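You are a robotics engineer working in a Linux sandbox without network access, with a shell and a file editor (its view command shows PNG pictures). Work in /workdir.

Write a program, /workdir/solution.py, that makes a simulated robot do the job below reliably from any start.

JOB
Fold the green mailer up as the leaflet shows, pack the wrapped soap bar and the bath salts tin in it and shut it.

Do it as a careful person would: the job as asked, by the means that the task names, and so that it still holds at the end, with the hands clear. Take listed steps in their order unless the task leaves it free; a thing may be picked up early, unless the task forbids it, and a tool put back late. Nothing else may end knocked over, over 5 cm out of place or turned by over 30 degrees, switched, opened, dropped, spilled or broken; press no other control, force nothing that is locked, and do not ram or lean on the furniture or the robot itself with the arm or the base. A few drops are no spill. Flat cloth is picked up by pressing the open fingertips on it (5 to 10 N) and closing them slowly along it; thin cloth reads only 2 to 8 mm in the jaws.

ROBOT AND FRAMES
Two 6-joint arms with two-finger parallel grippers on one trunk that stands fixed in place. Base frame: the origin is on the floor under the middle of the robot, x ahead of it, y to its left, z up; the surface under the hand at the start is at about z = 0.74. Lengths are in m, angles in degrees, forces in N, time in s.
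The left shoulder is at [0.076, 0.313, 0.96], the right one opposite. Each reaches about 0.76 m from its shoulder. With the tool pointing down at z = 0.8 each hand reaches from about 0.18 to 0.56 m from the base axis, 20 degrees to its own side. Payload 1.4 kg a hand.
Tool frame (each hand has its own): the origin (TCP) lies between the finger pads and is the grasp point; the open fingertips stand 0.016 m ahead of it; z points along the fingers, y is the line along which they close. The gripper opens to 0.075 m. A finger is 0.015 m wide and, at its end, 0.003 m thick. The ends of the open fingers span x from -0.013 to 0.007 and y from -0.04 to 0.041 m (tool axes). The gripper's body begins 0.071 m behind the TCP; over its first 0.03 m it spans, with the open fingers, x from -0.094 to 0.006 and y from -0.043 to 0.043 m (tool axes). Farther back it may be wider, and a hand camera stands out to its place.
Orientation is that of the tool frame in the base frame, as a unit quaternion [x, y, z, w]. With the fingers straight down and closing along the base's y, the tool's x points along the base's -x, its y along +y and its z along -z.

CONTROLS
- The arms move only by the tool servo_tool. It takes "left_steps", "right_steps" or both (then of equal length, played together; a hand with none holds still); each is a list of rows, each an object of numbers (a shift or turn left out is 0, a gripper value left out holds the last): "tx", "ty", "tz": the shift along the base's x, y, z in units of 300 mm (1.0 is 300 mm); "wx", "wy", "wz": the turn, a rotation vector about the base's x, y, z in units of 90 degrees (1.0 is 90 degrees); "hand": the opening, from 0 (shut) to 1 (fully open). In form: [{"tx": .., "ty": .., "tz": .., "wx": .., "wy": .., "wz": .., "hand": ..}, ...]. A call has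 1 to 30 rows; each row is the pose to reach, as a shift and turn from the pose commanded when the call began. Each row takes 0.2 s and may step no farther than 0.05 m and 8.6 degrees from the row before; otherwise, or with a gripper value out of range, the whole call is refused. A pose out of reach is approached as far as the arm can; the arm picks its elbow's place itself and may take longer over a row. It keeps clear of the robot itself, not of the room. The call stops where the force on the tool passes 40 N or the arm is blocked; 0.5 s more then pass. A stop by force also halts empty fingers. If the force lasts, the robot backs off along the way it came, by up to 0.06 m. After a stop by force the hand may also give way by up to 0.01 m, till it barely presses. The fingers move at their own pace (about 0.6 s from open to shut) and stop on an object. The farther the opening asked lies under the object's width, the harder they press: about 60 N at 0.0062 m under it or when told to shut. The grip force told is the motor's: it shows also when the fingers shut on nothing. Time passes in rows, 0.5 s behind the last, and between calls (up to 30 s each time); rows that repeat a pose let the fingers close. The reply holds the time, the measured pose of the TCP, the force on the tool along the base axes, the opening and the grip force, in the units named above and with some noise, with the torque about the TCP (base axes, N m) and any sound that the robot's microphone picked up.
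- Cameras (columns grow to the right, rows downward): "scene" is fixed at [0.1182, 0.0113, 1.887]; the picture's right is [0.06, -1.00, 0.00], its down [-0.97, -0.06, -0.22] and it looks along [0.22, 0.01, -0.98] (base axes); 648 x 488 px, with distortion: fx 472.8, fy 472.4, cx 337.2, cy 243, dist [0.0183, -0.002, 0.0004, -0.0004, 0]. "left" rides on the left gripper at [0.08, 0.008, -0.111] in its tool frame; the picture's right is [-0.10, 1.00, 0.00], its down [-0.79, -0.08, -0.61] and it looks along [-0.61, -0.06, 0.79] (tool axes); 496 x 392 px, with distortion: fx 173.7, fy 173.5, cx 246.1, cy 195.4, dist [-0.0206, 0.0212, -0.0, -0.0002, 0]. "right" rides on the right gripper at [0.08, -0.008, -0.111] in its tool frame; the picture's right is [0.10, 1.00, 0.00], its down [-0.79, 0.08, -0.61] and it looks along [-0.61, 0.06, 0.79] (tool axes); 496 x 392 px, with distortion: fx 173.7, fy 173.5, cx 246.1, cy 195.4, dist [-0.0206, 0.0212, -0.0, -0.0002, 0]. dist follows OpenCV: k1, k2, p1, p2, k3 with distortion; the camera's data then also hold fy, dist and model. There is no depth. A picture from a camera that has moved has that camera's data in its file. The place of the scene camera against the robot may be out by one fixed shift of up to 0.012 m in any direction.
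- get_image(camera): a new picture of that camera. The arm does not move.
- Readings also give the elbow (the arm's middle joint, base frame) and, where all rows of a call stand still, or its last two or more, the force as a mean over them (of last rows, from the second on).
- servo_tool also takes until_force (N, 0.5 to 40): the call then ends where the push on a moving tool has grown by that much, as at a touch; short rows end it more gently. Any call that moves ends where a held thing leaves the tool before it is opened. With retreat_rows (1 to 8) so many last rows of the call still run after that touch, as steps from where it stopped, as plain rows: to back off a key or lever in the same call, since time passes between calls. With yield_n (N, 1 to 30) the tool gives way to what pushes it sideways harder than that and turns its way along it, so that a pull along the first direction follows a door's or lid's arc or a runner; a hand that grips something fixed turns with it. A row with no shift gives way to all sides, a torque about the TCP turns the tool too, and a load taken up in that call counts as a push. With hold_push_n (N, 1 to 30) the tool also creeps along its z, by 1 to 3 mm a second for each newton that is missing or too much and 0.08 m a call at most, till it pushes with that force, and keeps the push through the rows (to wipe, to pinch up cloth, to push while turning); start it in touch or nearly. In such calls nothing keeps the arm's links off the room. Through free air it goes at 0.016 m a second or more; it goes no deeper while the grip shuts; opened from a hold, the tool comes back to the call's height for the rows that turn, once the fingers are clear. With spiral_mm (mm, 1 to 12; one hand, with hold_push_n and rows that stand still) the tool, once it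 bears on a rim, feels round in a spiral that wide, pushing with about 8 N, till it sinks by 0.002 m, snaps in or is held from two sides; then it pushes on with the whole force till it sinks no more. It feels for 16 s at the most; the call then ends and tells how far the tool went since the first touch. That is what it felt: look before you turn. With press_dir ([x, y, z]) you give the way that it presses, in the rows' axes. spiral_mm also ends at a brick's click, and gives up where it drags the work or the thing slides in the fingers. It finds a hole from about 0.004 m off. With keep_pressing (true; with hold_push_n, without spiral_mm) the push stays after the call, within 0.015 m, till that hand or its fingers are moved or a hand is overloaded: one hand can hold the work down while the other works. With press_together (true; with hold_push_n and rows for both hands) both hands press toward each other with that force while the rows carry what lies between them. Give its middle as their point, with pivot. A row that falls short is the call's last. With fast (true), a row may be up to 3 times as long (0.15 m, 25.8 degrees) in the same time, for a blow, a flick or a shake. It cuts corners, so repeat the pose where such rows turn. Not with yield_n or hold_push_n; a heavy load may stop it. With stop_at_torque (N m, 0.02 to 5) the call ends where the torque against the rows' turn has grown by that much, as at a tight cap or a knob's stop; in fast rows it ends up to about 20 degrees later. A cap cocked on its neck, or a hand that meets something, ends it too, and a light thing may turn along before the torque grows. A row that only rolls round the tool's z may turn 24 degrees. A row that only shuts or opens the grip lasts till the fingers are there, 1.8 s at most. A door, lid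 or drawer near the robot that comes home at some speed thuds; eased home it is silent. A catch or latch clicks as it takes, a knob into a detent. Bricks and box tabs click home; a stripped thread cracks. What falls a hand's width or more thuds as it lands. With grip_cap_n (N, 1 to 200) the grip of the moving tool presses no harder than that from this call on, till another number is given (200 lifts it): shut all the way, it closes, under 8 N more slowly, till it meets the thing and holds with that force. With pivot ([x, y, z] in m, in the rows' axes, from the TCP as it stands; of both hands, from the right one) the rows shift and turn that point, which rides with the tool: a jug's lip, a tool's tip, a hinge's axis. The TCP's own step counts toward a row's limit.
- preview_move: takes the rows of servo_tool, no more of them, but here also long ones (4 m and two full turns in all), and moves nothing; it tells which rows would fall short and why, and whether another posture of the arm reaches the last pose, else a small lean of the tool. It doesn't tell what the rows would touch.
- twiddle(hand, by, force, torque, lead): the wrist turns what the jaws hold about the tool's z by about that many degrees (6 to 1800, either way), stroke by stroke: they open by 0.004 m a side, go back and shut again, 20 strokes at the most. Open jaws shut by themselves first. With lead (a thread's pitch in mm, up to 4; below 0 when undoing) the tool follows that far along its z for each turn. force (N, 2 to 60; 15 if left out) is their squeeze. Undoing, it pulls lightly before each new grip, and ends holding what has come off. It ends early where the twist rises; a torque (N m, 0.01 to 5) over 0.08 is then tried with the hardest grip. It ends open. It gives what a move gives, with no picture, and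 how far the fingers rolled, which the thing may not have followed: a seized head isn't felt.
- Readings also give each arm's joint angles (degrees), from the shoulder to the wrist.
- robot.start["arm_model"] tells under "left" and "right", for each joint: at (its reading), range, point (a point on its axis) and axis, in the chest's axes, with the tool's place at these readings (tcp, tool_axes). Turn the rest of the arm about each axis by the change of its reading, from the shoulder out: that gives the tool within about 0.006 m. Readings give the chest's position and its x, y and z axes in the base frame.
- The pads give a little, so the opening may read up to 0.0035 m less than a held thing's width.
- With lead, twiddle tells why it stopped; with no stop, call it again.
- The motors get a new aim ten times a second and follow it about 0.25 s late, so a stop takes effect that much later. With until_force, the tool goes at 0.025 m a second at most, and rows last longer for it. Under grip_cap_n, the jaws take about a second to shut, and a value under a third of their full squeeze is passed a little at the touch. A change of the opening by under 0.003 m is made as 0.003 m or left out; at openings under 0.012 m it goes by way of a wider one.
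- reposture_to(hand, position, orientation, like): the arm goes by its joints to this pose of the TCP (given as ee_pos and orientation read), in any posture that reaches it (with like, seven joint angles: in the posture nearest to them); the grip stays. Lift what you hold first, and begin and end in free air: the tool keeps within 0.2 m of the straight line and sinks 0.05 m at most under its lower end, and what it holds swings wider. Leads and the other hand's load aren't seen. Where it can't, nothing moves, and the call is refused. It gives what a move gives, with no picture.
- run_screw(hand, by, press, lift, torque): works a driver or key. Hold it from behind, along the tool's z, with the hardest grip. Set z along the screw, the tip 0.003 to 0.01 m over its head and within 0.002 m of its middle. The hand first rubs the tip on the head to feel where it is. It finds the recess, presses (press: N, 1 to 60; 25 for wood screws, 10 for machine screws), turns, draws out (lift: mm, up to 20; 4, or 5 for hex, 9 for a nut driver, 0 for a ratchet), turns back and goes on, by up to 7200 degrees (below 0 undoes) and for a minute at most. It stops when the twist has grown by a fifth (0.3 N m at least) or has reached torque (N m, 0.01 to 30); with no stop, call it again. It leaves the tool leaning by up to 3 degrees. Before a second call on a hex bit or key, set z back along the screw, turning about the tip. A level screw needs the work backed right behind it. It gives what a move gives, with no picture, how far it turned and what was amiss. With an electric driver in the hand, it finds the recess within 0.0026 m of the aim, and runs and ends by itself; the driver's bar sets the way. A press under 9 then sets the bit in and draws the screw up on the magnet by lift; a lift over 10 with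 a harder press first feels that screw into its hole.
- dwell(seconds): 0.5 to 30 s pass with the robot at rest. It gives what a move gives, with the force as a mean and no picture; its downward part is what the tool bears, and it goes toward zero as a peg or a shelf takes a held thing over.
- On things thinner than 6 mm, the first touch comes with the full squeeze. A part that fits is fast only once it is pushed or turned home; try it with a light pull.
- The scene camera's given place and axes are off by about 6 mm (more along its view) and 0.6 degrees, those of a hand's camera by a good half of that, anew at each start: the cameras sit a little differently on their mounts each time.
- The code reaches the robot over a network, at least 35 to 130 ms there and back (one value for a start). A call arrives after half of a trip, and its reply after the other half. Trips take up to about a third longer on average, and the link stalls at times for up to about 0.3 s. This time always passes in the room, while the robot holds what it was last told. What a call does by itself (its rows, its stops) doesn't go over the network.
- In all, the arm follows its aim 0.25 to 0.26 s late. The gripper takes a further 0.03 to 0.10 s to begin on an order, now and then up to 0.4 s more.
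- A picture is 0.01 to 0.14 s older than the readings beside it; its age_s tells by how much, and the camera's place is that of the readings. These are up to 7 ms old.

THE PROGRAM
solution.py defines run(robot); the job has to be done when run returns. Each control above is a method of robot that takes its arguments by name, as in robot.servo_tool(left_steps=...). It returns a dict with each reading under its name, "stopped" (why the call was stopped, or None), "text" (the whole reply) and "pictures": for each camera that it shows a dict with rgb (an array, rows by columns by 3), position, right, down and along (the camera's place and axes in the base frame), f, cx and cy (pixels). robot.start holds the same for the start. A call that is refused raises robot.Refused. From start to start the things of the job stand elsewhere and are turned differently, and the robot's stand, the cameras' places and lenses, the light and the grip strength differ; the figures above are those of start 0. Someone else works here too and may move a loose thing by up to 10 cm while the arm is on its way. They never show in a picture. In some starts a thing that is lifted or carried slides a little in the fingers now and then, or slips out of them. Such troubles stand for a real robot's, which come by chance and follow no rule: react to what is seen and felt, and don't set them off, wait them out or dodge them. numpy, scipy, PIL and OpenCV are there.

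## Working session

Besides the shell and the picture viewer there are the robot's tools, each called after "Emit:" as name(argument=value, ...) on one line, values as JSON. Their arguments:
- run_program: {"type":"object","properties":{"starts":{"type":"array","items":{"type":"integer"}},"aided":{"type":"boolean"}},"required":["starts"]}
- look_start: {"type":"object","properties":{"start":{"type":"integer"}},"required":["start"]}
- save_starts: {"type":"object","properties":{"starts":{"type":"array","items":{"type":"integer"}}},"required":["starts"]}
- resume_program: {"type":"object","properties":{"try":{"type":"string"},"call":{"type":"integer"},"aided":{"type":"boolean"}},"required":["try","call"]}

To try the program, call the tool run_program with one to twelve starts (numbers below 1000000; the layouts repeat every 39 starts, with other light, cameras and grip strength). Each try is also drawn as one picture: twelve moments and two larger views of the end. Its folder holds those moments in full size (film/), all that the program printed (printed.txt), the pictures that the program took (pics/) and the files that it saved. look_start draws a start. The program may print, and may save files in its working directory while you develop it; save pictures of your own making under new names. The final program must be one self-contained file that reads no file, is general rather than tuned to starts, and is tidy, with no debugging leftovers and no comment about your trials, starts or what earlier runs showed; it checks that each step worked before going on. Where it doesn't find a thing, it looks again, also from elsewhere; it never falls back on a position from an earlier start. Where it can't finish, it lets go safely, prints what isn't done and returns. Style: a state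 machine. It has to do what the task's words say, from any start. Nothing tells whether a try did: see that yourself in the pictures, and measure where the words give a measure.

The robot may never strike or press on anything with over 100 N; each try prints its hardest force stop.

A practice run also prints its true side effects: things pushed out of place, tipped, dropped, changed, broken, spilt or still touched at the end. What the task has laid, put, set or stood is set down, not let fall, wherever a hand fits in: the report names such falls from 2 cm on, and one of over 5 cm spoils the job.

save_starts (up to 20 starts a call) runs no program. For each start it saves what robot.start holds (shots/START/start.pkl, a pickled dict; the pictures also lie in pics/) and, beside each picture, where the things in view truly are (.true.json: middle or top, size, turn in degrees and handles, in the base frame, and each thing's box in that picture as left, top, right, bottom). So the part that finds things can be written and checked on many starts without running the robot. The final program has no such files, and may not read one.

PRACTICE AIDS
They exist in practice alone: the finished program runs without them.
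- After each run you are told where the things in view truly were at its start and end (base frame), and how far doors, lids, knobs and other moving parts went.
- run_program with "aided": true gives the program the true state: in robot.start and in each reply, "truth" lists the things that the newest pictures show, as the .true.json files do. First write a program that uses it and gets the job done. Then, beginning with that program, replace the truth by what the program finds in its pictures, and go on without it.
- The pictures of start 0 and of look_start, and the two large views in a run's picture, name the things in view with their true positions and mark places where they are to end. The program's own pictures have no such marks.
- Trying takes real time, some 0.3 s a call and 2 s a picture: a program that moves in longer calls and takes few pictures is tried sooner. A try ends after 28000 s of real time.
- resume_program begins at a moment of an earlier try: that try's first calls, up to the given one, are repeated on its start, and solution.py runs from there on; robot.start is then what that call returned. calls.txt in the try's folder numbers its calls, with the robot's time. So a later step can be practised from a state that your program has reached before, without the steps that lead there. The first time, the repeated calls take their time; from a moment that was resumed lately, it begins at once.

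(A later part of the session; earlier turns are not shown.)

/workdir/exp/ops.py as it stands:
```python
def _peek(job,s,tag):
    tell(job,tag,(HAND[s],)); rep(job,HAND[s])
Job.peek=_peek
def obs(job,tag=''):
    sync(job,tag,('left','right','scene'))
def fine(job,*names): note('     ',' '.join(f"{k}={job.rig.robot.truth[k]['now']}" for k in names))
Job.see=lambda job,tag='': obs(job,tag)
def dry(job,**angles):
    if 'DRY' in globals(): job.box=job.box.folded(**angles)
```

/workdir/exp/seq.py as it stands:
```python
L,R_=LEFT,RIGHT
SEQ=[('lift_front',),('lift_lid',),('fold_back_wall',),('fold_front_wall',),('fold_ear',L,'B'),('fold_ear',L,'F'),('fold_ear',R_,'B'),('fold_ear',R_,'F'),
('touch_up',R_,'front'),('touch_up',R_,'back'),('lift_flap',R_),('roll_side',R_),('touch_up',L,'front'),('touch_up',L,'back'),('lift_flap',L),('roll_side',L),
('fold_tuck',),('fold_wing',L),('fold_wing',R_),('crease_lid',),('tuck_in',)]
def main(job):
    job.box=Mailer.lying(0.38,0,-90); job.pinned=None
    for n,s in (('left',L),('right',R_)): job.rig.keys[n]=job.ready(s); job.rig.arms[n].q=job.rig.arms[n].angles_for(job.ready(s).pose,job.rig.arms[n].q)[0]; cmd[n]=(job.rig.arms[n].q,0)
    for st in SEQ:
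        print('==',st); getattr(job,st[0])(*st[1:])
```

View /workdir/tmp/m.png

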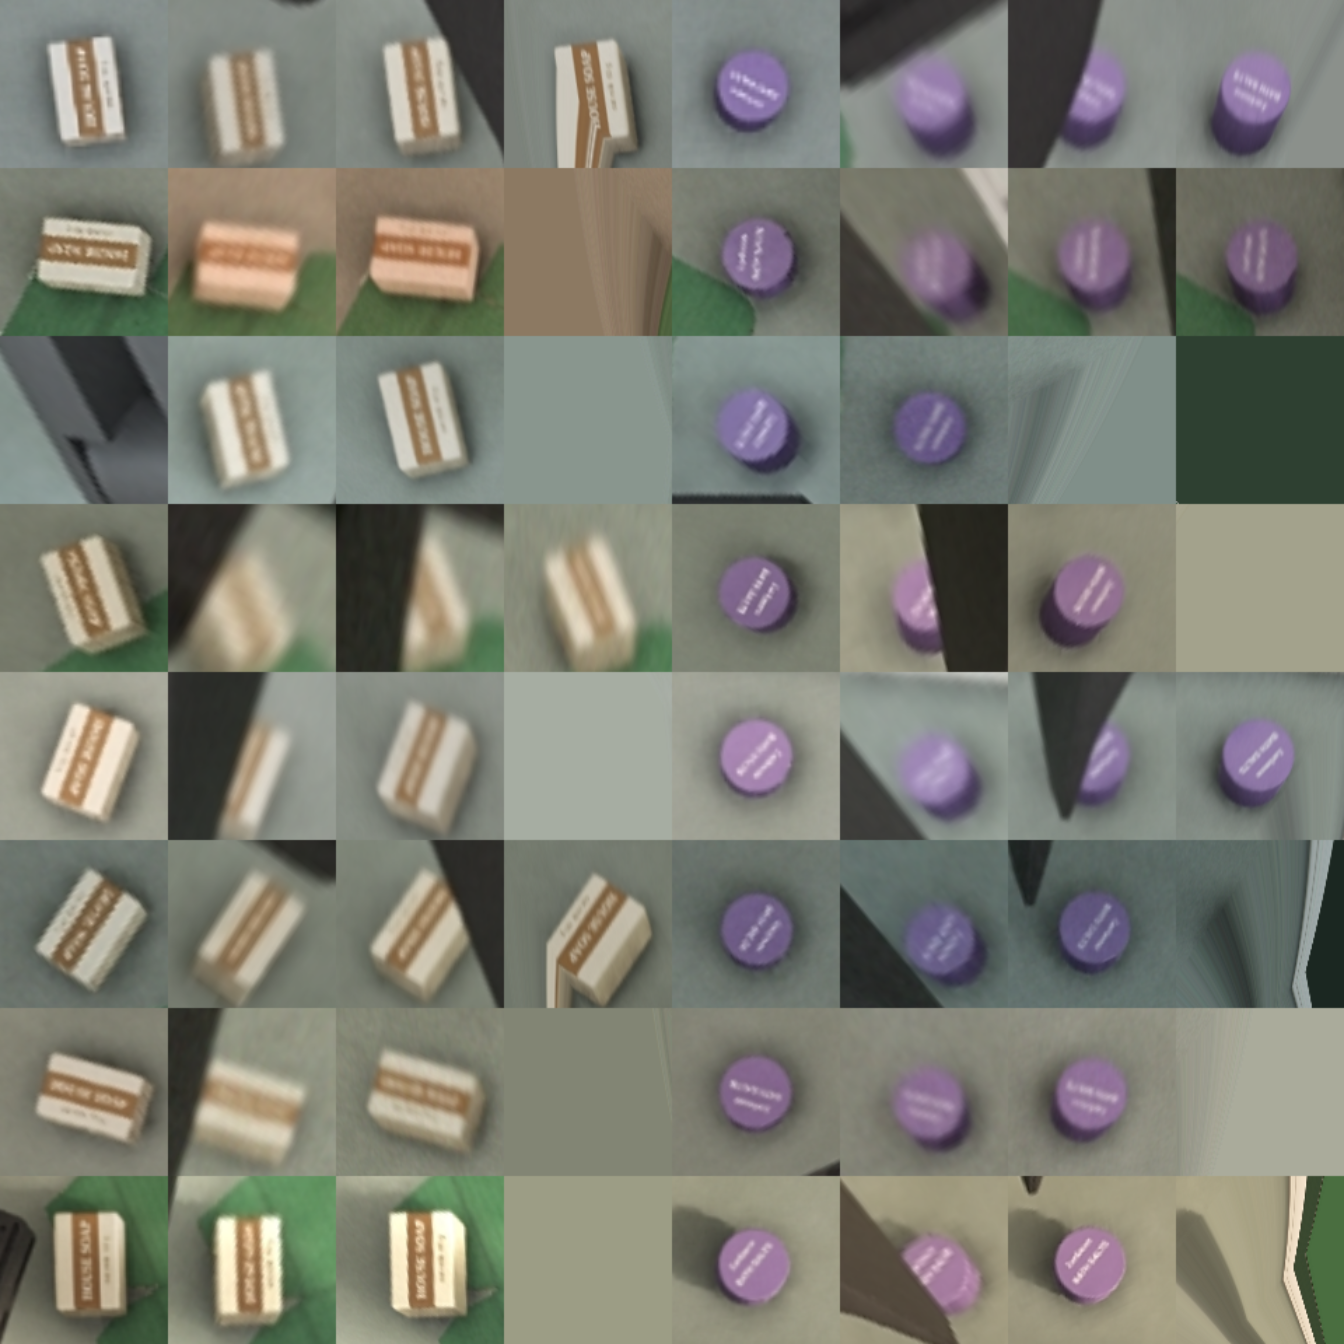

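```bash
cd /workdir && ls && wc -l src/*.py exp/dev.py exp/ops.py exp/seq.py && cat src/a_geo.py src/b_cam.py src/c_arm.py
```

```text
exp
last
lg
mk.py
old
pics
runs
shots
solution.py
src
start0
tmp
  106 src/a_geo.py
   53 src/b_cam.py
  113 src/c_arm.py
  143 src/d_rig.py
  103 src/e_model.py
  153 src/f_see.py
   70 src/g_job.py
  116 src/h_fold.py
  125 src/i_walls.py
  126 src/j_lid.py
   76 exp/dev.py
    9 exp/ops.py
    9 exp/seq.py
 1202 total
import numpy as np
import cv2
from scipy.optimize import least_squares
from scipy.spatial.transform import Rotation

TABLE = 0.740                 # height of the table top
CARD = 0.002                  # thickness of the board
SIDES = ('left', 'right')
UP = np.array([0.0, 0.0, 1.0])
DOWN = np.diag([-1.0, 1.0, -1.0])      # fingers straight down, camera toward the robot


class Trouble(Exception):
    """A step did not work."""


# ---------------------------------------------------------------- geometry

def vec(*a):
    return np.array(a, float)


def mm(*a):
    return np.array(a, float) / 1000


def unit(v):
    return np.asarray(v, float) / (np.linalg.norm(v) + 1e-12)


def skew(a):
    return np.array([[0, -a[2], a[1]], [a[2], 0, -a[0]], [-a[1], a[0], 0]], float)


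def spin(w):
    """Rotation matrix of a rotation vector."""
    return cv2.Rodrigues(np.asarray(w, float))[0]


def rotvec(R):
    return Rotation.from_matrix(R).as_rotvec()


def turn(axis, degrees):
    return spin(unit(axis) * np.radians(degrees))


def rx(degrees):
    return turn((1, 0, 0), degrees)


def ry(degrees):
    return turn((0, 1, 0), degrees)


def rz(degrees):
    return turn((0, 0, 1), degrees)


def wrap(degrees):
    return (degrees + 180) % 360 - 180


def heading(v):
    return np.degrees(np.arctan2(v[1], v[0]))


def aim(z, x):
    """The tool's axes with the fingers along z and the camera side toward x."""
    z = unit(z)
    x = unit(np.asarray(x, float) - z * np.dot(x, z))
    return np.column_stack([x, np.cross(z, x), z])


class Pose:
    """A rigid transform; pose @ pose chains them, pose(points) maps points."""

    def __init__(self, t=(0, 0, 0), R=None):
        self.t = np.array(t, float)
        self.R = np.eye(3) if R is None else R

    def __matmul__(self, other):
        return Pose(self.R @ other.t + self.t, self.R @ other.R)

    def __call__(self, points):
        return points @ self.R.T + self.t

    def inverse(self):
        return Pose(-self.R.T @ self.t, self.R.T)

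    def nudged(self, x):
        """Shifted by x[:3] and turned about its origin by x[3:], in the outer axes."""
        return Pose(self.t + x[:3], spin(x[3:]) @ self.R)

    def minus(self, other):
        return np.r_[self.t - other.t, rotvec(self.R @ other.R.T)]


def sin(degrees):
    return np.sin(np.radians(degrees))


def cos(degrees):
    return np.cos(np.radians(degrees))


# ---------------------------------------------------------------- pictures

class View:
    """A picture with its lens and its camera's pose."""

    def __init__(self, picture, name):
        self.name = name
        self.rgb = picture['rgb']
        self.h, self.w = self.rgb.shape[:2]
        axes = np.column_stack([picture['right'], picture['down'], picture['along']])
        self.told = Pose(picture['position'], Rotation.from_matrix(axes).as_matrix())
        self.pose = self.told
        self.f = vec(picture['f'], picture.get('fy', picture['f']))
        self.c = vec(picture['cx'], picture['cy'])
        self.k = np.array(picture.get('dist', np.zeros(5)), float)
        self.colour = self.rgb.astype(np.float32)
        soft = cv2.GaussianBlur(self.colour, (0, 0), 0.7)
        self.soft = soft
        self.green = (soft[..., 1] - (soft[..., 0] + soft[..., 2]) / 2) / (soft.sum(-1) + 30)

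    def lens(self, P):
        z = np.maximum(P[..., 2], 1e-3)
        x, y = np.clip(P[..., 0] / z, -2.2, 2.2), np.clip(P[..., 1] / z, -2.2, 2.2)
        r2, k = x * x + y * y, self.k
        g = 1 + r2 * (k[0] + r2 * (k[1] + r2 * k[4]))
        u = x * g + 2 * k[2] * x * y + k[3] * (r2 + 2 * x * x)
        v = y * g + k[2] * (r2 + 2 * y * y) + 2 * k[3] * x * y
        return np.stack([u, v], -1) * self.f + self.c

    def project(self, points, pose=None):
        pose = pose or self.pose
        return self.lens((points - pose.t) @ pose.R)

    def inside(self, uv, border=0):
        return (uv >= border).all(-1) & (uv <= vec(self.w, self.h) - 1 - border).all(-1)

    def rays(self, uv):
        K = np.array([[self.f[0], 0, self.c[0]], [0, self.f[1], self.c[1]], [0, 0, 1]])
        flat = cv2.undistortPointsIter(np.asarray(uv, float).reshape(-1, 1, 2), K, self.k, None, None,
                                       (cv2.TERM_CRITERIA_COUNT, 20, 0)).reshape(-1, 2)
        return np.column_stack([flat, np.ones(len(flat))]) @ self.pose.R.T

    def on_level(self, uv, z):
        rays = self.rays(uv)
        return self.pose.t + rays * ((z - self.pose.t[2]) / rays[:, 2])[:, None]


def sample(image, uv):
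    """The image's values at an array of places of shape (rows, columns, 2)."""
    uv = uv.astype(np.float32)
    return cv2.remap(image, uv[..., 0], uv[..., 1], cv2.INTER_LINEAR, borderMode=cv2.BORDER_REPLICATE)


# ---------------------------------------------------------------- the arms

JOINTS = [0, 1, 3, 4, 5, 6]                       # the joints that exist, of the seven that are read
STIFFNESS = vec(80, 80, 80, 10, 10, 10)           # N m per radian
PLAY = np.radians([0.15, 0.04, 0.0, 0.05, 0.15, 0.13])
TIP = Pose(mm(0, 0, 16))                          # the end of the fingers, from the TCP
OPENING = 0.075
BODY_FRONT, BODY_TOP = 0.172, 0.852               # the robot's own platform, which the hands keep clear of
HAND_BALLS = np.array([mm(0, 0, 0, 6), mm(80, 0, -127, 24), mm(-10, 40, -90, 8), mm(-10, -40, -90, 8),
                       mm(-90, 40, -90, 8), mm(-90, -40, -90, 8), mm(-44, 0, -150, 38), mm(-44, 0, -250, 38)])
FINGERS = np.array([mm(x, side * np.interp(z, (0, 20, 40, 55), (2.5, 8, 15, 24)), -z)       # their skin, when shut
                    for z in range(0, 56, 2) for side in (-1, 1)
                    for x in np.linspace(np.interp(z, (0, 20, 40, 55), (-7, -26, -47, -72)), 6, 12)])


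class Arm:
    """One arm's kinematics, and the difference between where it is read to be and where it is."""

    def __init__(self, name, start):
        model, chest = start['arm_model'][name], np.array(start['chest position'])
        self.name = name
        self.side = 1 if name == 'left' else -1
        self.at = np.radians(model['at'])[JOINTS]
        self.range = np.radians(model['range'])[JOINTS]
        self.points = np.array(model['point'])[JOINTS] + chest
        self.axes = np.array([unit(a) for a in np.array(model['axis'])[JOINTS]])
        self.cross = [skew(a) for a in self.axes]
        self.cross2 = [K @ K for K in self.cross]
        self.tcp = Pose(np.array(model['tcp']) + chest,
                        Rotation.from_matrix(np.transpose(model['tool_axes'])).as_matrix())
        self.ordered = self.reading(start)
        self.q = self.solve(self.ordered, self.at)[0]
        self.told_mount = self.ordered.inverse() @ View(start['pictures'][name], name).told
        self.lag = np.zeros(6)
        self.opening = start[name + '_width']
        self.errors = np.zeros(16)                # joint zeros, camera mount, sag
        self.tip_in_camera = self.told_mount.inverse() @ TIP

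    def reading(self, reply):
        return Pose(reply[self.name + '_ee_pos'], Rotation.from_quat(reply[self.name + '_orientation']).as_matrix())

    def chain(self, q):
        """The TCP's pose, and each joint's point and axis."""
        R, t, points, axes = np.eye(3), np.zeros(3), np.zeros((6, 3)), np.zeros((6, 3))
        sines, cosines = np.sin(q - self.at), np.cos(q - self.at)
        for i in range(6):
            points[i], axes[i] = R @ self.points[i] + t, R @ self.axes[i]
            R = R @ (np.eye(3) + sines[i] * self.cross[i] + (1 - cosines[i]) * self.cross2[i])
            t = points[i] - R @ self.points[i]
        return Pose(t, R) @ self.tcp, points, axes

    def solve(self, goal, q):
        """Joint angles near q that put the TCP at the goal, and by how far they miss it."""
        q = q.copy()
        for _ in range(50):
            pose, points, axes = self.chain(q)
            miss = np.r_[goal.t - pose.t, 0.2 * cv2.Rodrigues(goal.R @ pose.R.T)[0].ravel()]
            if np.linalg.norm(miss) < 2e-5:
                break
            J = np.vstack([np.cross(axes, pose.t - points).T, 0.2 * axes.T])
            step = np.linalg.solve(J.T @ J + 1e-6 * np.eye(6), J.T @ miss)
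            q += step * min(1, 0.3 / np.abs(step).max())
            q = np.clip(q, self.range[:, 0] - 0.5, self.range[:, 1] + 0.5)
            q[2] = max(q[2], 0.0)
        return q, np.linalg.norm(miss)

    def weight(self, q):
        """The share of a full load that gravity puts on each joint."""
        pose, points, axes = self.chain(q)
        centres = np.array([(points[1] + points[2]) / 2, (points[2] + points[3]) / 2, points[4], pose(mm(-45, 0, -100))])
        masses = vec(1.5, 1.0, 0.7, 0.6)
        torque = [axes[j] @ np.cross(masses[k:] @ (centres[k:] - points[j]), -9.8 * UP)
                  for j, k in enumerate((0, 0, 1, 2, 3, 3))]
        return np.array(torque) / vec(1, 6, 4, 1, 1, 1)

    def slack(self, q, errors):
        """True joint angles less those that are read."""
        return errors[:6] + self.weight(q) * np.r_[0, np.radians([0.15, 0.8, 0.4, 0.8]) + errors[12:], 0]

    def mount(self, errors):
        return self.told_mount.nudged(errors[6:12])

    def camera_pose(self, q, lag, errors=None):
        errors = self.errors if errors is None else errors
        return self.chain(q + self.slack(q, errors) - PLAY * lag)[0] @ self.mount(errors)

    def tip_pose(self, q=None):
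        """Where the fingertips truly are."""
        return self.camera_pose(self.q if q is None else q, self.lag) @ self.tip_in_camera

    def angles_for(self, tip, q):
        """The readings at which the fingertips truly stand at this pose, and the room left to the joints' ends."""
        goal = tip @ (self.mount(self.errors) @ self.tip_in_camera).inverse()
        true, miss = self.solve(goal, q + self.errors[:6])
        q = true - self.slack(true, self.errors)
        room = np.degrees(np.minimum(q - self.range[:, 0], self.range[:, 1] - q).min())
        balls = tip(HAND_BALLS[:, :3]) - HAND_BALLS[:, 3:]
        clear = np.maximum(balls[:, 0] - BODY_FRONT, balls[:, 2] - BODY_TOP).min()
        return q, (min(room, clear * 1000) if miss < 1e-3 else -90.0)

    def order_for(self, q, lag):
        """The order that leaves the joints at q, when each comes there in the sense of lag."""
        load = self.weight(q)
        friction = vec(0.30, 0.27, 0.0, 0.48, 0.58, 0.58) + vec(0, 0.58, 0.63, 0.25, 0.9, 0) * np.abs(load)
        droop = vec(0, 0.06, 0.04, 0.3, 1.1, 0) * load
        return q + np.radians(friction * lag - droop)

    def give(self, q, force):
        """The joint orders beyond the arm's place that make the fingertips push with this force."""
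        pose, points, axes = self.chain(q)
        return np.cross(axes, pose(TIP.t) - points) @ force / STIFFNESS
```

```bash
cd /workdir && cat src/d_rig.py src/e_model.py
```

```text
# ---------------------------------------------------------------- moving

class Key:
    """A pose of the fingertips on a path, with the opening (m) and the push (N) to have there."""

    def __init__(self, t, R, grip=None, push=(0, 0, 0), wait=0, speed=None):
        self.pose = Pose(t, R)
        self.grip, self.push, self.wait, self.speed = grip, np.array(push, float), wait, speed


class Rig:
    """Both arms, moved by the true place of their fingertips, and the cameras."""

    def __init__(self, robot):
        self.robot = robot
        self.reply = robot.start
        self.arms = {name: Arm(name, robot.start) for name in SIDES}
        self.keys = {name: self.here(name) for name in SIDES}
        self.scene_pose = View(robot.start['pictures']['scene'], 'scene').told
        self.clicks = 0

    def tip(self, name):
        return self.arms[name].tip_pose()

    def here(self, name):
        pose = self.tip(name)
        return Key(pose.t, pose.R)

    def width(self, name):
        return self.reply[name + '_width']

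    def look(self, name):
        view = View(self.robot.get_image(camera=name)['pictures'][name], name)
        if name == 'scene':
            view.pose = self.scene_pose
        else:
            arm = self.arms[name]
            view.q, view.lag = arm.solve(view.told @ arm.told_mount.inverse(), arm.q)[0], arm.lag.copy()
            view.pose = arm.camera_pose(view.q, view.lag)
        return view

    def rows(self, paths, speed):
        """The paths cut into rows of 0.2 s: for each hand a list of (pose, grip, push)."""
        rows = {name: [] for name in paths}
        last = {name: self.keys[name] for name in paths}
        for i in range(max(len(path) for path in paths.values())):
            keys = {name: path[min(i, len(path) - 1)] for name, path in paths.items()}
            steps = {name: keys[name].pose.minus(last[name].pose) for name in paths}
            pace = 0.2 * min(key.speed or speed for key in keys.values())
            count = max(max(np.linalg.norm(s[:3]) / pace, np.linalg.norm(s[3:]) / min(0.12, 8 * pace))
                        for s in steps.values())
            count, wait = max(1, int(np.ceil(count))), max(key.wait for key in keys.values())
            for name, key in keys.items():
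                for k in [*range(1, count + 1), *[count] * wait]:
                    share = k / count
                    rows[name].append((last[name].pose.nudged(steps[name] * share), key.grip,
                                       last[name].push + (key.push - last[name].push) * share))
            last = keys
        return rows

    def room(self, name, keys, q=None):
        """The least room (degrees) that the joints have to their ends at these keys."""
        arm, least = self.arms[name], 90.0
        q = arm.q if q is None else q
        for key in keys:
            q, room = arm.angles_for(key.pose, q)
            least = min(least, room)
        return least

    def orders(self, name, rows):
        """TCP orders for these rows, with the joints' friction and the push allowed for."""
        arm = self.arms[name]
        q, lag, orders = arm.q, arm.lag.copy(), []
        for pose, grip, push in rows:
            new, room = arm.angles_for(pose, q)
            if room < 1.5:
                raise Trouble(f'the {name} hand cannot reach {np.round(pose.t, 3)}')
            moving = np.abs(new - q) > 3e-4
            lag = np.where(moving, np.sign(new - q), lag)
            q = np.where(moving, new, q)
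            orders.append((arm.chain(arm.order_for(new, lag) + arm.give(new, push))[0], grip))
        arm.lag = lag
        return orders

    def move(self, speed=0.15, settle=1, squeeze=None, **paths):
        """Takes the hands through their keys together; squeeze (N) caps their grip from now on."""
        paths = {name: path if isinstance(path, list) else [path] for name, path in paths.items()}
        rows = self.rows(paths, speed)
        orders = {name: self.orders(name, r + r[-1:] * settle) for name, r in rows.items()}
        for name, path in paths.items():
            self.keys[name] = path[-1]
        self.send(orders, {'grip_cap_n': squeeze} if squeeze else {})

    def trim(self, name, ways=np.eye(3), tolerance=0.0015, most=0.012):
        """Orders the hand beyond its last key, along these directions, till the fingertips have got there."""
        key, extra = self.keys[name], np.zeros(3)
        for _ in range(3):
            miss = (ways @ (key.pose.t - self.tip(name).t)) @ ways
            if np.linalg.norm(miss) < tolerance:
                break
            extra += 0.8 * miss
            extra *= min(1, most / np.linalg.norm(extra))
            self.move(**{name: Key(key.pose.t + extra, key.pose.R, push=key.push)})

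    def wait(self, seconds):
        self.take(self.robot.dwell(seconds=seconds))

    def send(self, orders, options):
        split = {name: [] for name in orders}
        last = {name: self.arms[name].ordered for name in orders}
        for row in zip(*orders.values()):
            steps = [pose.minus(last[name]) for name, (pose, _) in zip(orders, row)]
            count = int(max(max(np.linalg.norm(s[:3]) / 0.048, np.linalg.norm(s[3:]) / 0.145) for s in steps)) + 1
            for name, step, (pose, grip) in zip(orders, steps, row):
                split[name] += [(last[name].nudged(step * k / count), grip) for k in range(1, count + 1)]
                last[name] = pose
        total = len(next(iter(split.values())))
        for first in range(0, total, 30):
            call = dict(options)
            for name, rows in split.items():
                arm, steps = self.arms[name], []
                for pose, grip in rows[first:first + 30]:
                    step = pose.minus(arm.ordered) / np.repeat([0.3, np.pi / 2], 3)
                    steps.append(dict(zip(('tx', 'ty', 'tz', 'wx', 'wy', 'wz'), map(float, step))))
                    if grip is not None:
                        steps[-1]['hand'] = float(np.clip(grip / OPENING, 0, 1))
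                call[name + '_steps'] = steps
                arm.ordered = pose
            self.take(self.robot.servo_tool(**call))
            short = 'out of reach' in self.reply['text']
            if self.reply['stopped'] or short:
                for name in split:
                    self.arms[name].ordered = self.arms[name].reading(self.reply)
                    self.keys[name] = self.here(name)
                raise Trouble(f"a move was stopped: {self.reply['stopped'] or 'out of reach'}")

    def take(self, reply):
        self.reply = reply
        self.clicks += reply['text'].lower().count('click')
        for arm in self.arms.values():
            arm.q = arm.solve(arm.reading(reply), np.radians(reply[arm.name + '_joint angles'])[JOINTS])[0]


# ---------------------------------------------------------------- the mailer's shape

def _panels():
    """The flat blank in mm, x to the right and y toward the lid.

    For each panel: the panel it hangs on, a point of its crease, the crease's axis, its outline.
    """
    ear = [(88.4, 58.5), (137, 58.5), (139.5, 61), (139.5, 101), (115, 114.5), (88.4, 116.5)]
    notch = [(-10.5, -117.6), (-7.4, -110.2), (0, -107.1), (7.4, -110.2), (10.5, -117.6)]
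    corner = [(77.7, 227.3), (77.7, 263), (76, 271.5), (71.2, 279), (64, 283.8), (55.5, 285.5)]
    panels = {
        'base': (None, None, None, [(-90.8, -56), (90.8, -56), (90.8, 56), (-90.8, 56)]),
        'front': ('base', (0, -56), (-1, 0), [(-88.4, -56), (-88.4, -117.6), *notch, (88.4, -117.6), (88.4, -56)]),
        'back': ('base', (0, 56), (1, 0), [(-88.4, 56), (88.4, 56), (88.4, 118), (-88.4, 118)]),
        'lid': ('back', (0, 118), (1, 0), [(-82.6, 118), (82.6, 118), (82.6, 227.3), (-82.6, 227.3)]),
        'tuck': ('lid', (0, 227.3), (1, 0), corner + [(-x, y) for x, y in corner[::-1]])}
    for side, s in (('R', 1), ('L', -1)):
        for name, parent, x, outline in (
                ('outer', 'base', 90.8, [(90.8, -56), (152.8, -56), (152.8, 56), (90.8, 56)]),
                ('top', 'outer' + side, 152.8, [(152.8, -53.6), (157.6, -53.6), (157.6, 53.6), (152.8, 53.6)]),
                ('inner', 'top' + side, 157.6, [(157.6, -53.6), (217, -50.5), (217, 50.5), (157.6, 53.6)]),
                ('earF', 'front', 88.4, [(x, -y) for x, y in ear[::-1]]),
                ('earB', 'back', 88.4, ear),
                ('wing', 'lid', 82.6, [(82.6, 122), (95, 124), (110, 134), (124, 150), (135.5, 167), (135.5, 204),
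                                       (82.6, 223.5)])):
            panels[name + side] = (parent, (s * x, 0), (0, -s), [(s * a, b) for a, b in outline[::s]])
    return panels


PANELS = _panels()
NAMES = list(PANELS)
OUTLINE = {name: np.array([mm(x, y, 0) for x, y in panel[3]]) for name, panel in PANELS.items()}


def _along(outline, step):
    """Points along an outline, and its direction at each."""
    points, ways = [], []
    for a, b in zip(outline, np.roll(outline, -1, 0)):
        count = max(1, int(np.linalg.norm(b - a) / step))
        points += [a + (b - a) * (k + 0.5) / count for k in range(count)]
        ways += [unit(b - a)] * count
    return np.array(points), np.array(ways)


_RIMS = [_along(OUTLINE[name], 0.005) for name in NAMES]
RIM, RIM_WAY = (np.vstack(part) for part in zip(*_RIMS))
RIM_PANEL = np.concatenate([np.full(len(points), i) for i, (points, _) in enumerate(_RIMS)])
FINE_OUTLINE = {name: np.array([a + (b - a) * k / 4 for a, b in zip(Q, np.roll(Q, -1, 0)) for k in range(4)])
                for name, Q in OUTLINE.items()}


class Mailer:
    """The mailer's pose and the angle of each crease, in degrees from flat."""

    def __init__(self, pose, angles=None):
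        self.pose = pose
        self.angles = {name: 0.0 for name in NAMES[1:]} | (angles or {})
        self.panels = {'base': pose}
        for name, (parent, point, axis, _) in list(PANELS.items())[1:]:
            R, point = turn((*axis, 0), self.angles[name]), mm(*point, 0)
            self.panels[name] = self.panels[parent] @ Pose(point - R @ point, R)

    @staticmethod
    def lying(x, y, yaw, angles=None):
        return Mailer(Pose((x, y, TABLE + CARD / 2), rz(yaw)), angles)

    @property
    def yaw(self):
        return heading(self.pose.R[:, 0])

    def folded(self, **angles):
        return Mailer(self.pose, self.angles | angles)

    def at(self, x, y, z=0.0, panel='base'):
        """The place of a point given in mm in a panel's flat coordinates."""
        return self.panels[panel](mm(x, y, z))

    def way(self, x, y, z=0.0, panel='base'):
        return self.panels[panel].R @ vec(x, y, z)

    def pierced(self, panel, points):
        """How far (mm) these points reach through a panel from its outer face."""
        local = self.panels[panel].inverse()(points)
        hull = cv2.convexHull(OUTLINE[panel][:, :2].astype(np.float32))[:, 0]
        edge, to = np.roll(hull, -1, 0) - hull, local[:, None, :2] - hull
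        within = (edge[:, 0] * to[..., 1] >= edge[:, 1] * to[..., 0]).all(1)
        return 1000 * (local[within, 2].max(initial=0) + CARD / 2)

    def rim(self, chosen=slice(None)):
        R = np.array([self.panels[name].R for name in NAMES])[RIM_PANEL[chosen]]
        t = np.array([self.panels[name].t for name in NAMES])[RIM_PANEL[chosen]]
        return np.einsum('nij,nj->ni', R, RIM[chosen]) + t, np.einsum('nij,nj->ni', R, RIM_WAY[chosen])

    def silhouette(self, view, names=NAMES):
        mask = np.zeros((view.h, view.w), np.uint8)
        for name in names:
            points = (view.pose.inverse() @ self.panels[name])(FINE_OUTLINE[name])
            points = points[points[:, 2] > 0.01]
            if len(points) > 2:
                cv2.fillPoly(mask, [np.round(view.lens(points) * 16).astype(np.int32)], 1, shift=4)
        return mask
```

```bash
cd /workdir && cat src/f_see.py src/g_job.py
```

```text
# ---------------------------------------------------------------- seeing the mailer

GREEN, NOT_GREEN = 0.10, 0.07          # greenness of the board at least, and of the room at most


def outline_matches(view, mailer, reach):
    """Finds the green outline within reach pixels of where the model has it.

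    Gives the rim points that were found, their places in the picture and the outward normals there.
    """
    points, ways = mailer.rim()
    uv = view.project(points)
    along = view.project(points + ways * 1e-3) - uv
    normals = along[:, ::-1] * vec(1, -1) / (np.linalg.norm(along, axis=1)[:, None] + 1e-9)
    mask = mailer.silhouette(view).astype(np.float32)
    outer, inner = sample(mask, np.stack([uv + 3 * normals, uv - 3 * normals]))
    normals[outer > inner] *= -1
    seen = np.flatnonzero((np.abs(outer - inner) > 0.9) & view.inside(uv, 4))
    if not len(seen):
        return seen, uv[seen], normals[seen]
    uv, normals = uv[seen], normals[seen]
    s, k = np.arange(-reach - 3, reach + 3.01, 0.5), 6
    line = uv[:, None] + normals[:, None] * s[None, :, None]
    green, colour = sample(view.green, line), sample(view.colour, line)
    edge = (green[:, :-2 * k] > GREEN) & (green[:, 2 * k:] < NOT_GREEN) & \
        (colour[:, 2 * k:, 1] > 0.8 * colour[:, :-2 * k, 1])
    score = edge * (green[:, k - 2:-k - 2] - green[:, k + 2:-k + 2]) * np.exp(-0.5 * (s[k:-k] / reach) ** 2)
    best, rows = score.argmax(1), np.arange(len(seen))
    found = score[rows, best] > 0.02
    window = colour[rows[:, None], best[:, None] + np.arange(2 * k + 1)]
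    step = window[:, 0] - window[:, -1]
    share = np.einsum('nkc,nc->nk', window - window[:, -1:], step) / ((step * step).sum(1)[:, None] + 1e-6)
    offset = s[best] + (np.clip(share, -0.2, 1.2).sum(1) - 0.5) * 0.5
    return seen[found], (uv + normals * offset[:, None])[found], normals[found]


def search_blank(views):
    """The flat blank's place on the table, from its green shape, and how well that fits (1 is perfect)."""
    cell, x0, y0, size = 0.005, -0.15, -0.7, 280
    X, Y = np.meshgrid(x0 + cell * np.arange(size), y0 + cell * np.arange(size), indexing='ij')
    grid = np.stack([X, Y, np.full_like(X, TABLE)], -1)
    votes, counts = np.zeros((2, size, size), np.float32)
    for view in views:
        uv = view.project(grid)
        green, light = sample(view.green, uv), sample(view.soft[..., 1], uv)
        known = view.inside(uv) & ((green > GREEN) | (light > 0.6 * np.median(view.soft[..., 1])))
        votes += known * np.where(green > GREEN, 1.0, -0.6)
        counts += known
    evidence = (votes / np.maximum(counts, 1)).astype(np.float32)
    best, half = (-1.0,), 68
    for yaw in range(-180, 180, 4):
        shape = np.zeros((2 * half + 1,) * 2, np.float32)
        for outline in OUTLINE.values():
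            cells = (outline @ rz(yaw).T)[:, 1::-1] / cell + half
            cv2.fillPoly(shape, [np.round(cells * 16).astype(np.int32)], 1, shift=4)
        pattern = 2 * shape - cv2.dilate(shape, np.ones((9, 9)))
        score = cv2.matchTemplate(evidence, pattern, cv2.TM_CCORR) / shape.sum()
        i, j = np.unravel_index(score.argmax(), score.shape)
        best = max(best, (float(score[i, j]), x0 + (i + half) * cell, y0 + (j + half) * cell, yaw))
    return Mailer.lying(*best[1:]), best[0]


def locate_camera(view, mailer, reaches=(24, 16, 10, 5, 3, 3)):
    """Fits the view's pose to the mailer.  Gives the weight matrix of that fit, or None for a poor one."""
    prior, x = view.pose, np.zeros(6)
    for reach in reaches:
        chosen, uv, normals = outline_matches(view, mailer, reach)
        points = mailer.rim(chosen)[0]

        def misfit(x):
            return np.r_[((view.project(points, prior.nudged(x)) - uv) * normals).sum(1), x / np.repeat([0.02, 0.1], 3)]

        fit = least_squares(misfit, x, loss='cauchy', f_scale=reach / 5, x_scale=0.01, max_nfev=15)
        x = fit.x
        view.pose = prior.nudged(x)
    if (np.abs(fit.fun[:-6]) < 0.8).sum() < 90:
        view.pose = prior
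        return None
    return fit.jac.T @ fit.jac


FINGER_MARK = mm(6.3, 0, 15.2)          # midway between the two places where the fingers look 3 mm thick


def fingertips(views, mount):
    """Where the middle between the open fingertips lies in the camera's axes, or None if they are not made out."""
    step = 0.25
    Y, Z = np.meshgrid(np.arange(-60, 60, step), np.arange(36, -4, -step))
    uv = views[0].lens(mount.inverse()(np.stack([np.full_like(Y, 6.0), Y, Z], -1) / 1000))
    found = []
    for view in views:
        light, rays = sample(view.colour[..., 1], uv), []
        for side in (-1, 1):
            columns = np.abs(Y[0] - side * 39) < 17
            patch, y = light[:, columns], Y[0, columns]
            around = np.r_[patch[:120, :12].ravel(), patch[:120, -12:].ravel(), patch[:20].ravel()]
            ground, finger = np.median(around), np.percentile(patch[-50:], 15)
            dark = (ground - patch) / max(ground - finger, 1)
            dark = dark * cv2.dilate((dark > 0.5).astype(np.uint8), np.ones((21, 21)))
            widths = dark.sum(1) * step
            thin = np.flatnonzero(widths[:-10] < 3.0)
            if len(thin) and around.std() < 0.25 * (ground - finger):
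                row = thin.max()
                band = dark[row:row + 8].sum(0)
                z = np.interp(3.0, widths[row:row + 2], Z[row:row + 2, 0])
                ray = mm(6, band @ y / (band.sum() + 1e-9), z) - mount.t
                rays.append(ray / ray[2])
        if len(rays) == 2:
            found.append(mount.R.T @ (rays[0] + rays[1]) / 2 * 0.078 / (rays[1][1] - rays[0][1]))
    return np.median(found, axis=0) if len(found) > 1 else None


def calibrate(rig, blank, views):
    """Fits both arms' errors and the blank's place to hand pictures of the flat blank.  Gives the blank."""
    marks = {name: fingertips([v for v in views if v.name == name], rig.arms[name].told_mount) for name in SIDES}
    spread = np.r_[np.radians([1.2, 1.0, 1.0, 1.5, 1.5, 1.5]), [0.004] * 3, np.radians([0.5] * 3), np.radians([0.3] * 4)]
    floor = np.diag(np.r_[[0.0006] * 3, np.radians([0.15] * 3)] ** 2)
    shots = []
    for view in views:
        weight = locate_camera(view, blank)
        if weight is not None:
            whiten = np.linalg.inv(np.linalg.cholesky(np.linalg.inv(weight) * 1.5 + floor))
            shots.append((view, blank.pose.inverse() @ view.pose, whiten))
    if min(sum(view.name == name for view, _, _ in shots) for name in SIDES) < 4:
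        raise Trouble('too few good pictures of the blank')

    def unpack(x):
        return blank.pose.nudged(np.r_[x[:2] * 0.03, 0, 0, 0, x[2] * 0.1]), \
            {'left': x[3:19] * spread, 'right': x[19:] * spread}

    def misfit(x):
        pose, errors = unpack(x)
        out = [x]
        for view, relative, whiten in shots:
            camera = rig.arms[view.name].camera_pose(view.q, view.lag, errors[view.name])
            out.append(whiten @ camera.minus(pose @ relative))
        for name, mark in marks.items():
            if mark is not None:
                out.append((rig.arms[name].mount(errors[name])(mark) - FINGER_MARK) / 0.0004)
        return np.concatenate(out)

    fit = least_squares(misfit, np.zeros(35), loss='soft_l1', f_scale=2.0, max_nfev=25)
    pose, errors = unpack(fit.x)
    for name, arm in rig.arms.items():
        arm.errors = errors[name]
        arm.tip_in_camera = arm.mount(arm.errors).inverse() @ TIP
        rig.keys[name] = rig.here(name)
    for view in views:
        view.pose = rig.arms[view.name].camera_pose(view.q, view.lag)
    note('calibrated', len(shots), 'rms', np.sqrt((fit.fun[35:] ** 2).mean()), marks, fit.x)
    return Mailer(pose)


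# ---------------------------------------------------------------- the job

LEFT, RIGHT = -1, 1
HAND = {LEFT: 'left', RIGHT: 'right'}
LETTER = {LEFT: 'L', RIGHT: 'R'}
PINS = {'front': (-14, 44, (46, -22, 50), 19), 'lid': (-12, -34, (28, 28, 90), 17), 'wall': (25, 24, (26, 8, 90), 20),
        'side': (48, -18, (8, 12, 0), 16), 'wing': (40, -18, (15, 0, 90), 14)}
FRONT_PLAN = {10: (22, 6, 90, 40, -108), 45: (30, 16, 90, 40, -108), 90: (36, 25, 95, 42, -108),
              125: (42, 30, 105, 62, -106)}
FRONT_EAR_PLAN = {0: (20, 25, 90, 129, -72), 35: (25, 22, 90, 128, -80), 80: (50, 8, 80, 125, -92),
                  150: (38, -12, 80, 122, -76)}
BACK_EAR_PLAN = {0: (65, -5, 0, 126, 90), 80: (45, 30, 0, 128, 99), 150: (25, 53, 0, 128, 79)}
BACK_PLAN = {0: (72, 0, 0, 78, 90)}
ASTRIDE = (35, 26, 90)
CREASE = 0.8                  # a crease's stiffness, in N m per radian and metre
YIELD, SET = 15.0, 0.6        # a crease keeps about this share of what it is bent beyond this angle
CREASE_LENGTH = {name: np.ptp(OUTLINE[name] @ vec(*PANELS[name][2], 0)) for name in NAMES[1:]}


def steps(first, last, size):
    return np.linspace(first, last, max(1, int(np.ceil(abs(last - first) / size))) + 1)


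def between(table, at):
    """The row of a table of rows by number, interpolated."""
    return [np.interp(at, list(table), column) for column in np.transpose(list(table.values()))]


def hand_axes(yaw, out=0.0, roll=0.0):
    """Fingers down with the camera on the side opposite the heading yaw; out tilts them toward that heading."""
    return rz(yaw) @ ry(-out) @ rx(roll) @ DOWN


class Job:
    def __init__(self, robot):
        self.rig = Rig(robot)
        self.box = None
        self.pinned = None

    def park_key(self, name, grip=None):
        side = self.rig.arms[name].side
        return Key((0.27, side * 0.36, 0.95), hand_axes(-side * 25), grip)

    def park(self, *names, grip=None):
        self.rig.move(speed=0.2, settle=1, **{name: self.park_key(name, grip) for name in names or SIDES})

    def survey(self):
        rig = self.rig
        self.park(grip=OPENING)
        views = [rig.look(name) for name in ('scene', *SIDES)]
        blank, score = search_blank(views)
        note('search', blank.pose.t, blank.yaw, score)
        shots = []
        for name in SIDES:
            side = rig.arms[name].side
            for x, y, z, yaw, out, roll in ((0.33, 0.10, 0.92, -20, 0, 0), (0.30, 0.02, 0.86, 10, 20, -15),
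                                            (0.40, 0.02, 0.87, -50, 15, 15), (0.36, -0.03, 0.86, -90, 25, 0),
                                            (0.28, 0.04, 0.85, -100, -5, -15), (0.38, 0.12, 0.85, -110, 10, 25),
                                            (0.35, 0.14, 0.85, -45, -10, -10)):
                rig.move(speed=0.2, settle=2, **{name: Key((x, side * y, z), hand_axes(side * yaw, out, side * roll))})
                shots.append(rig.look(name))
            self.park(name)
        self.box = calibrate(rig, blank, shots)
        scene = rig.look('scene')
        if locate_camera(scene, self.box, (16, 10, 5, 3, 3)) is not None:
            rig.scene_pose = scene.pose
        note('blank', self.box.pose.t, self.box.yaw, 'scene', scene.pose.minus(scene.told))
        return shots
```

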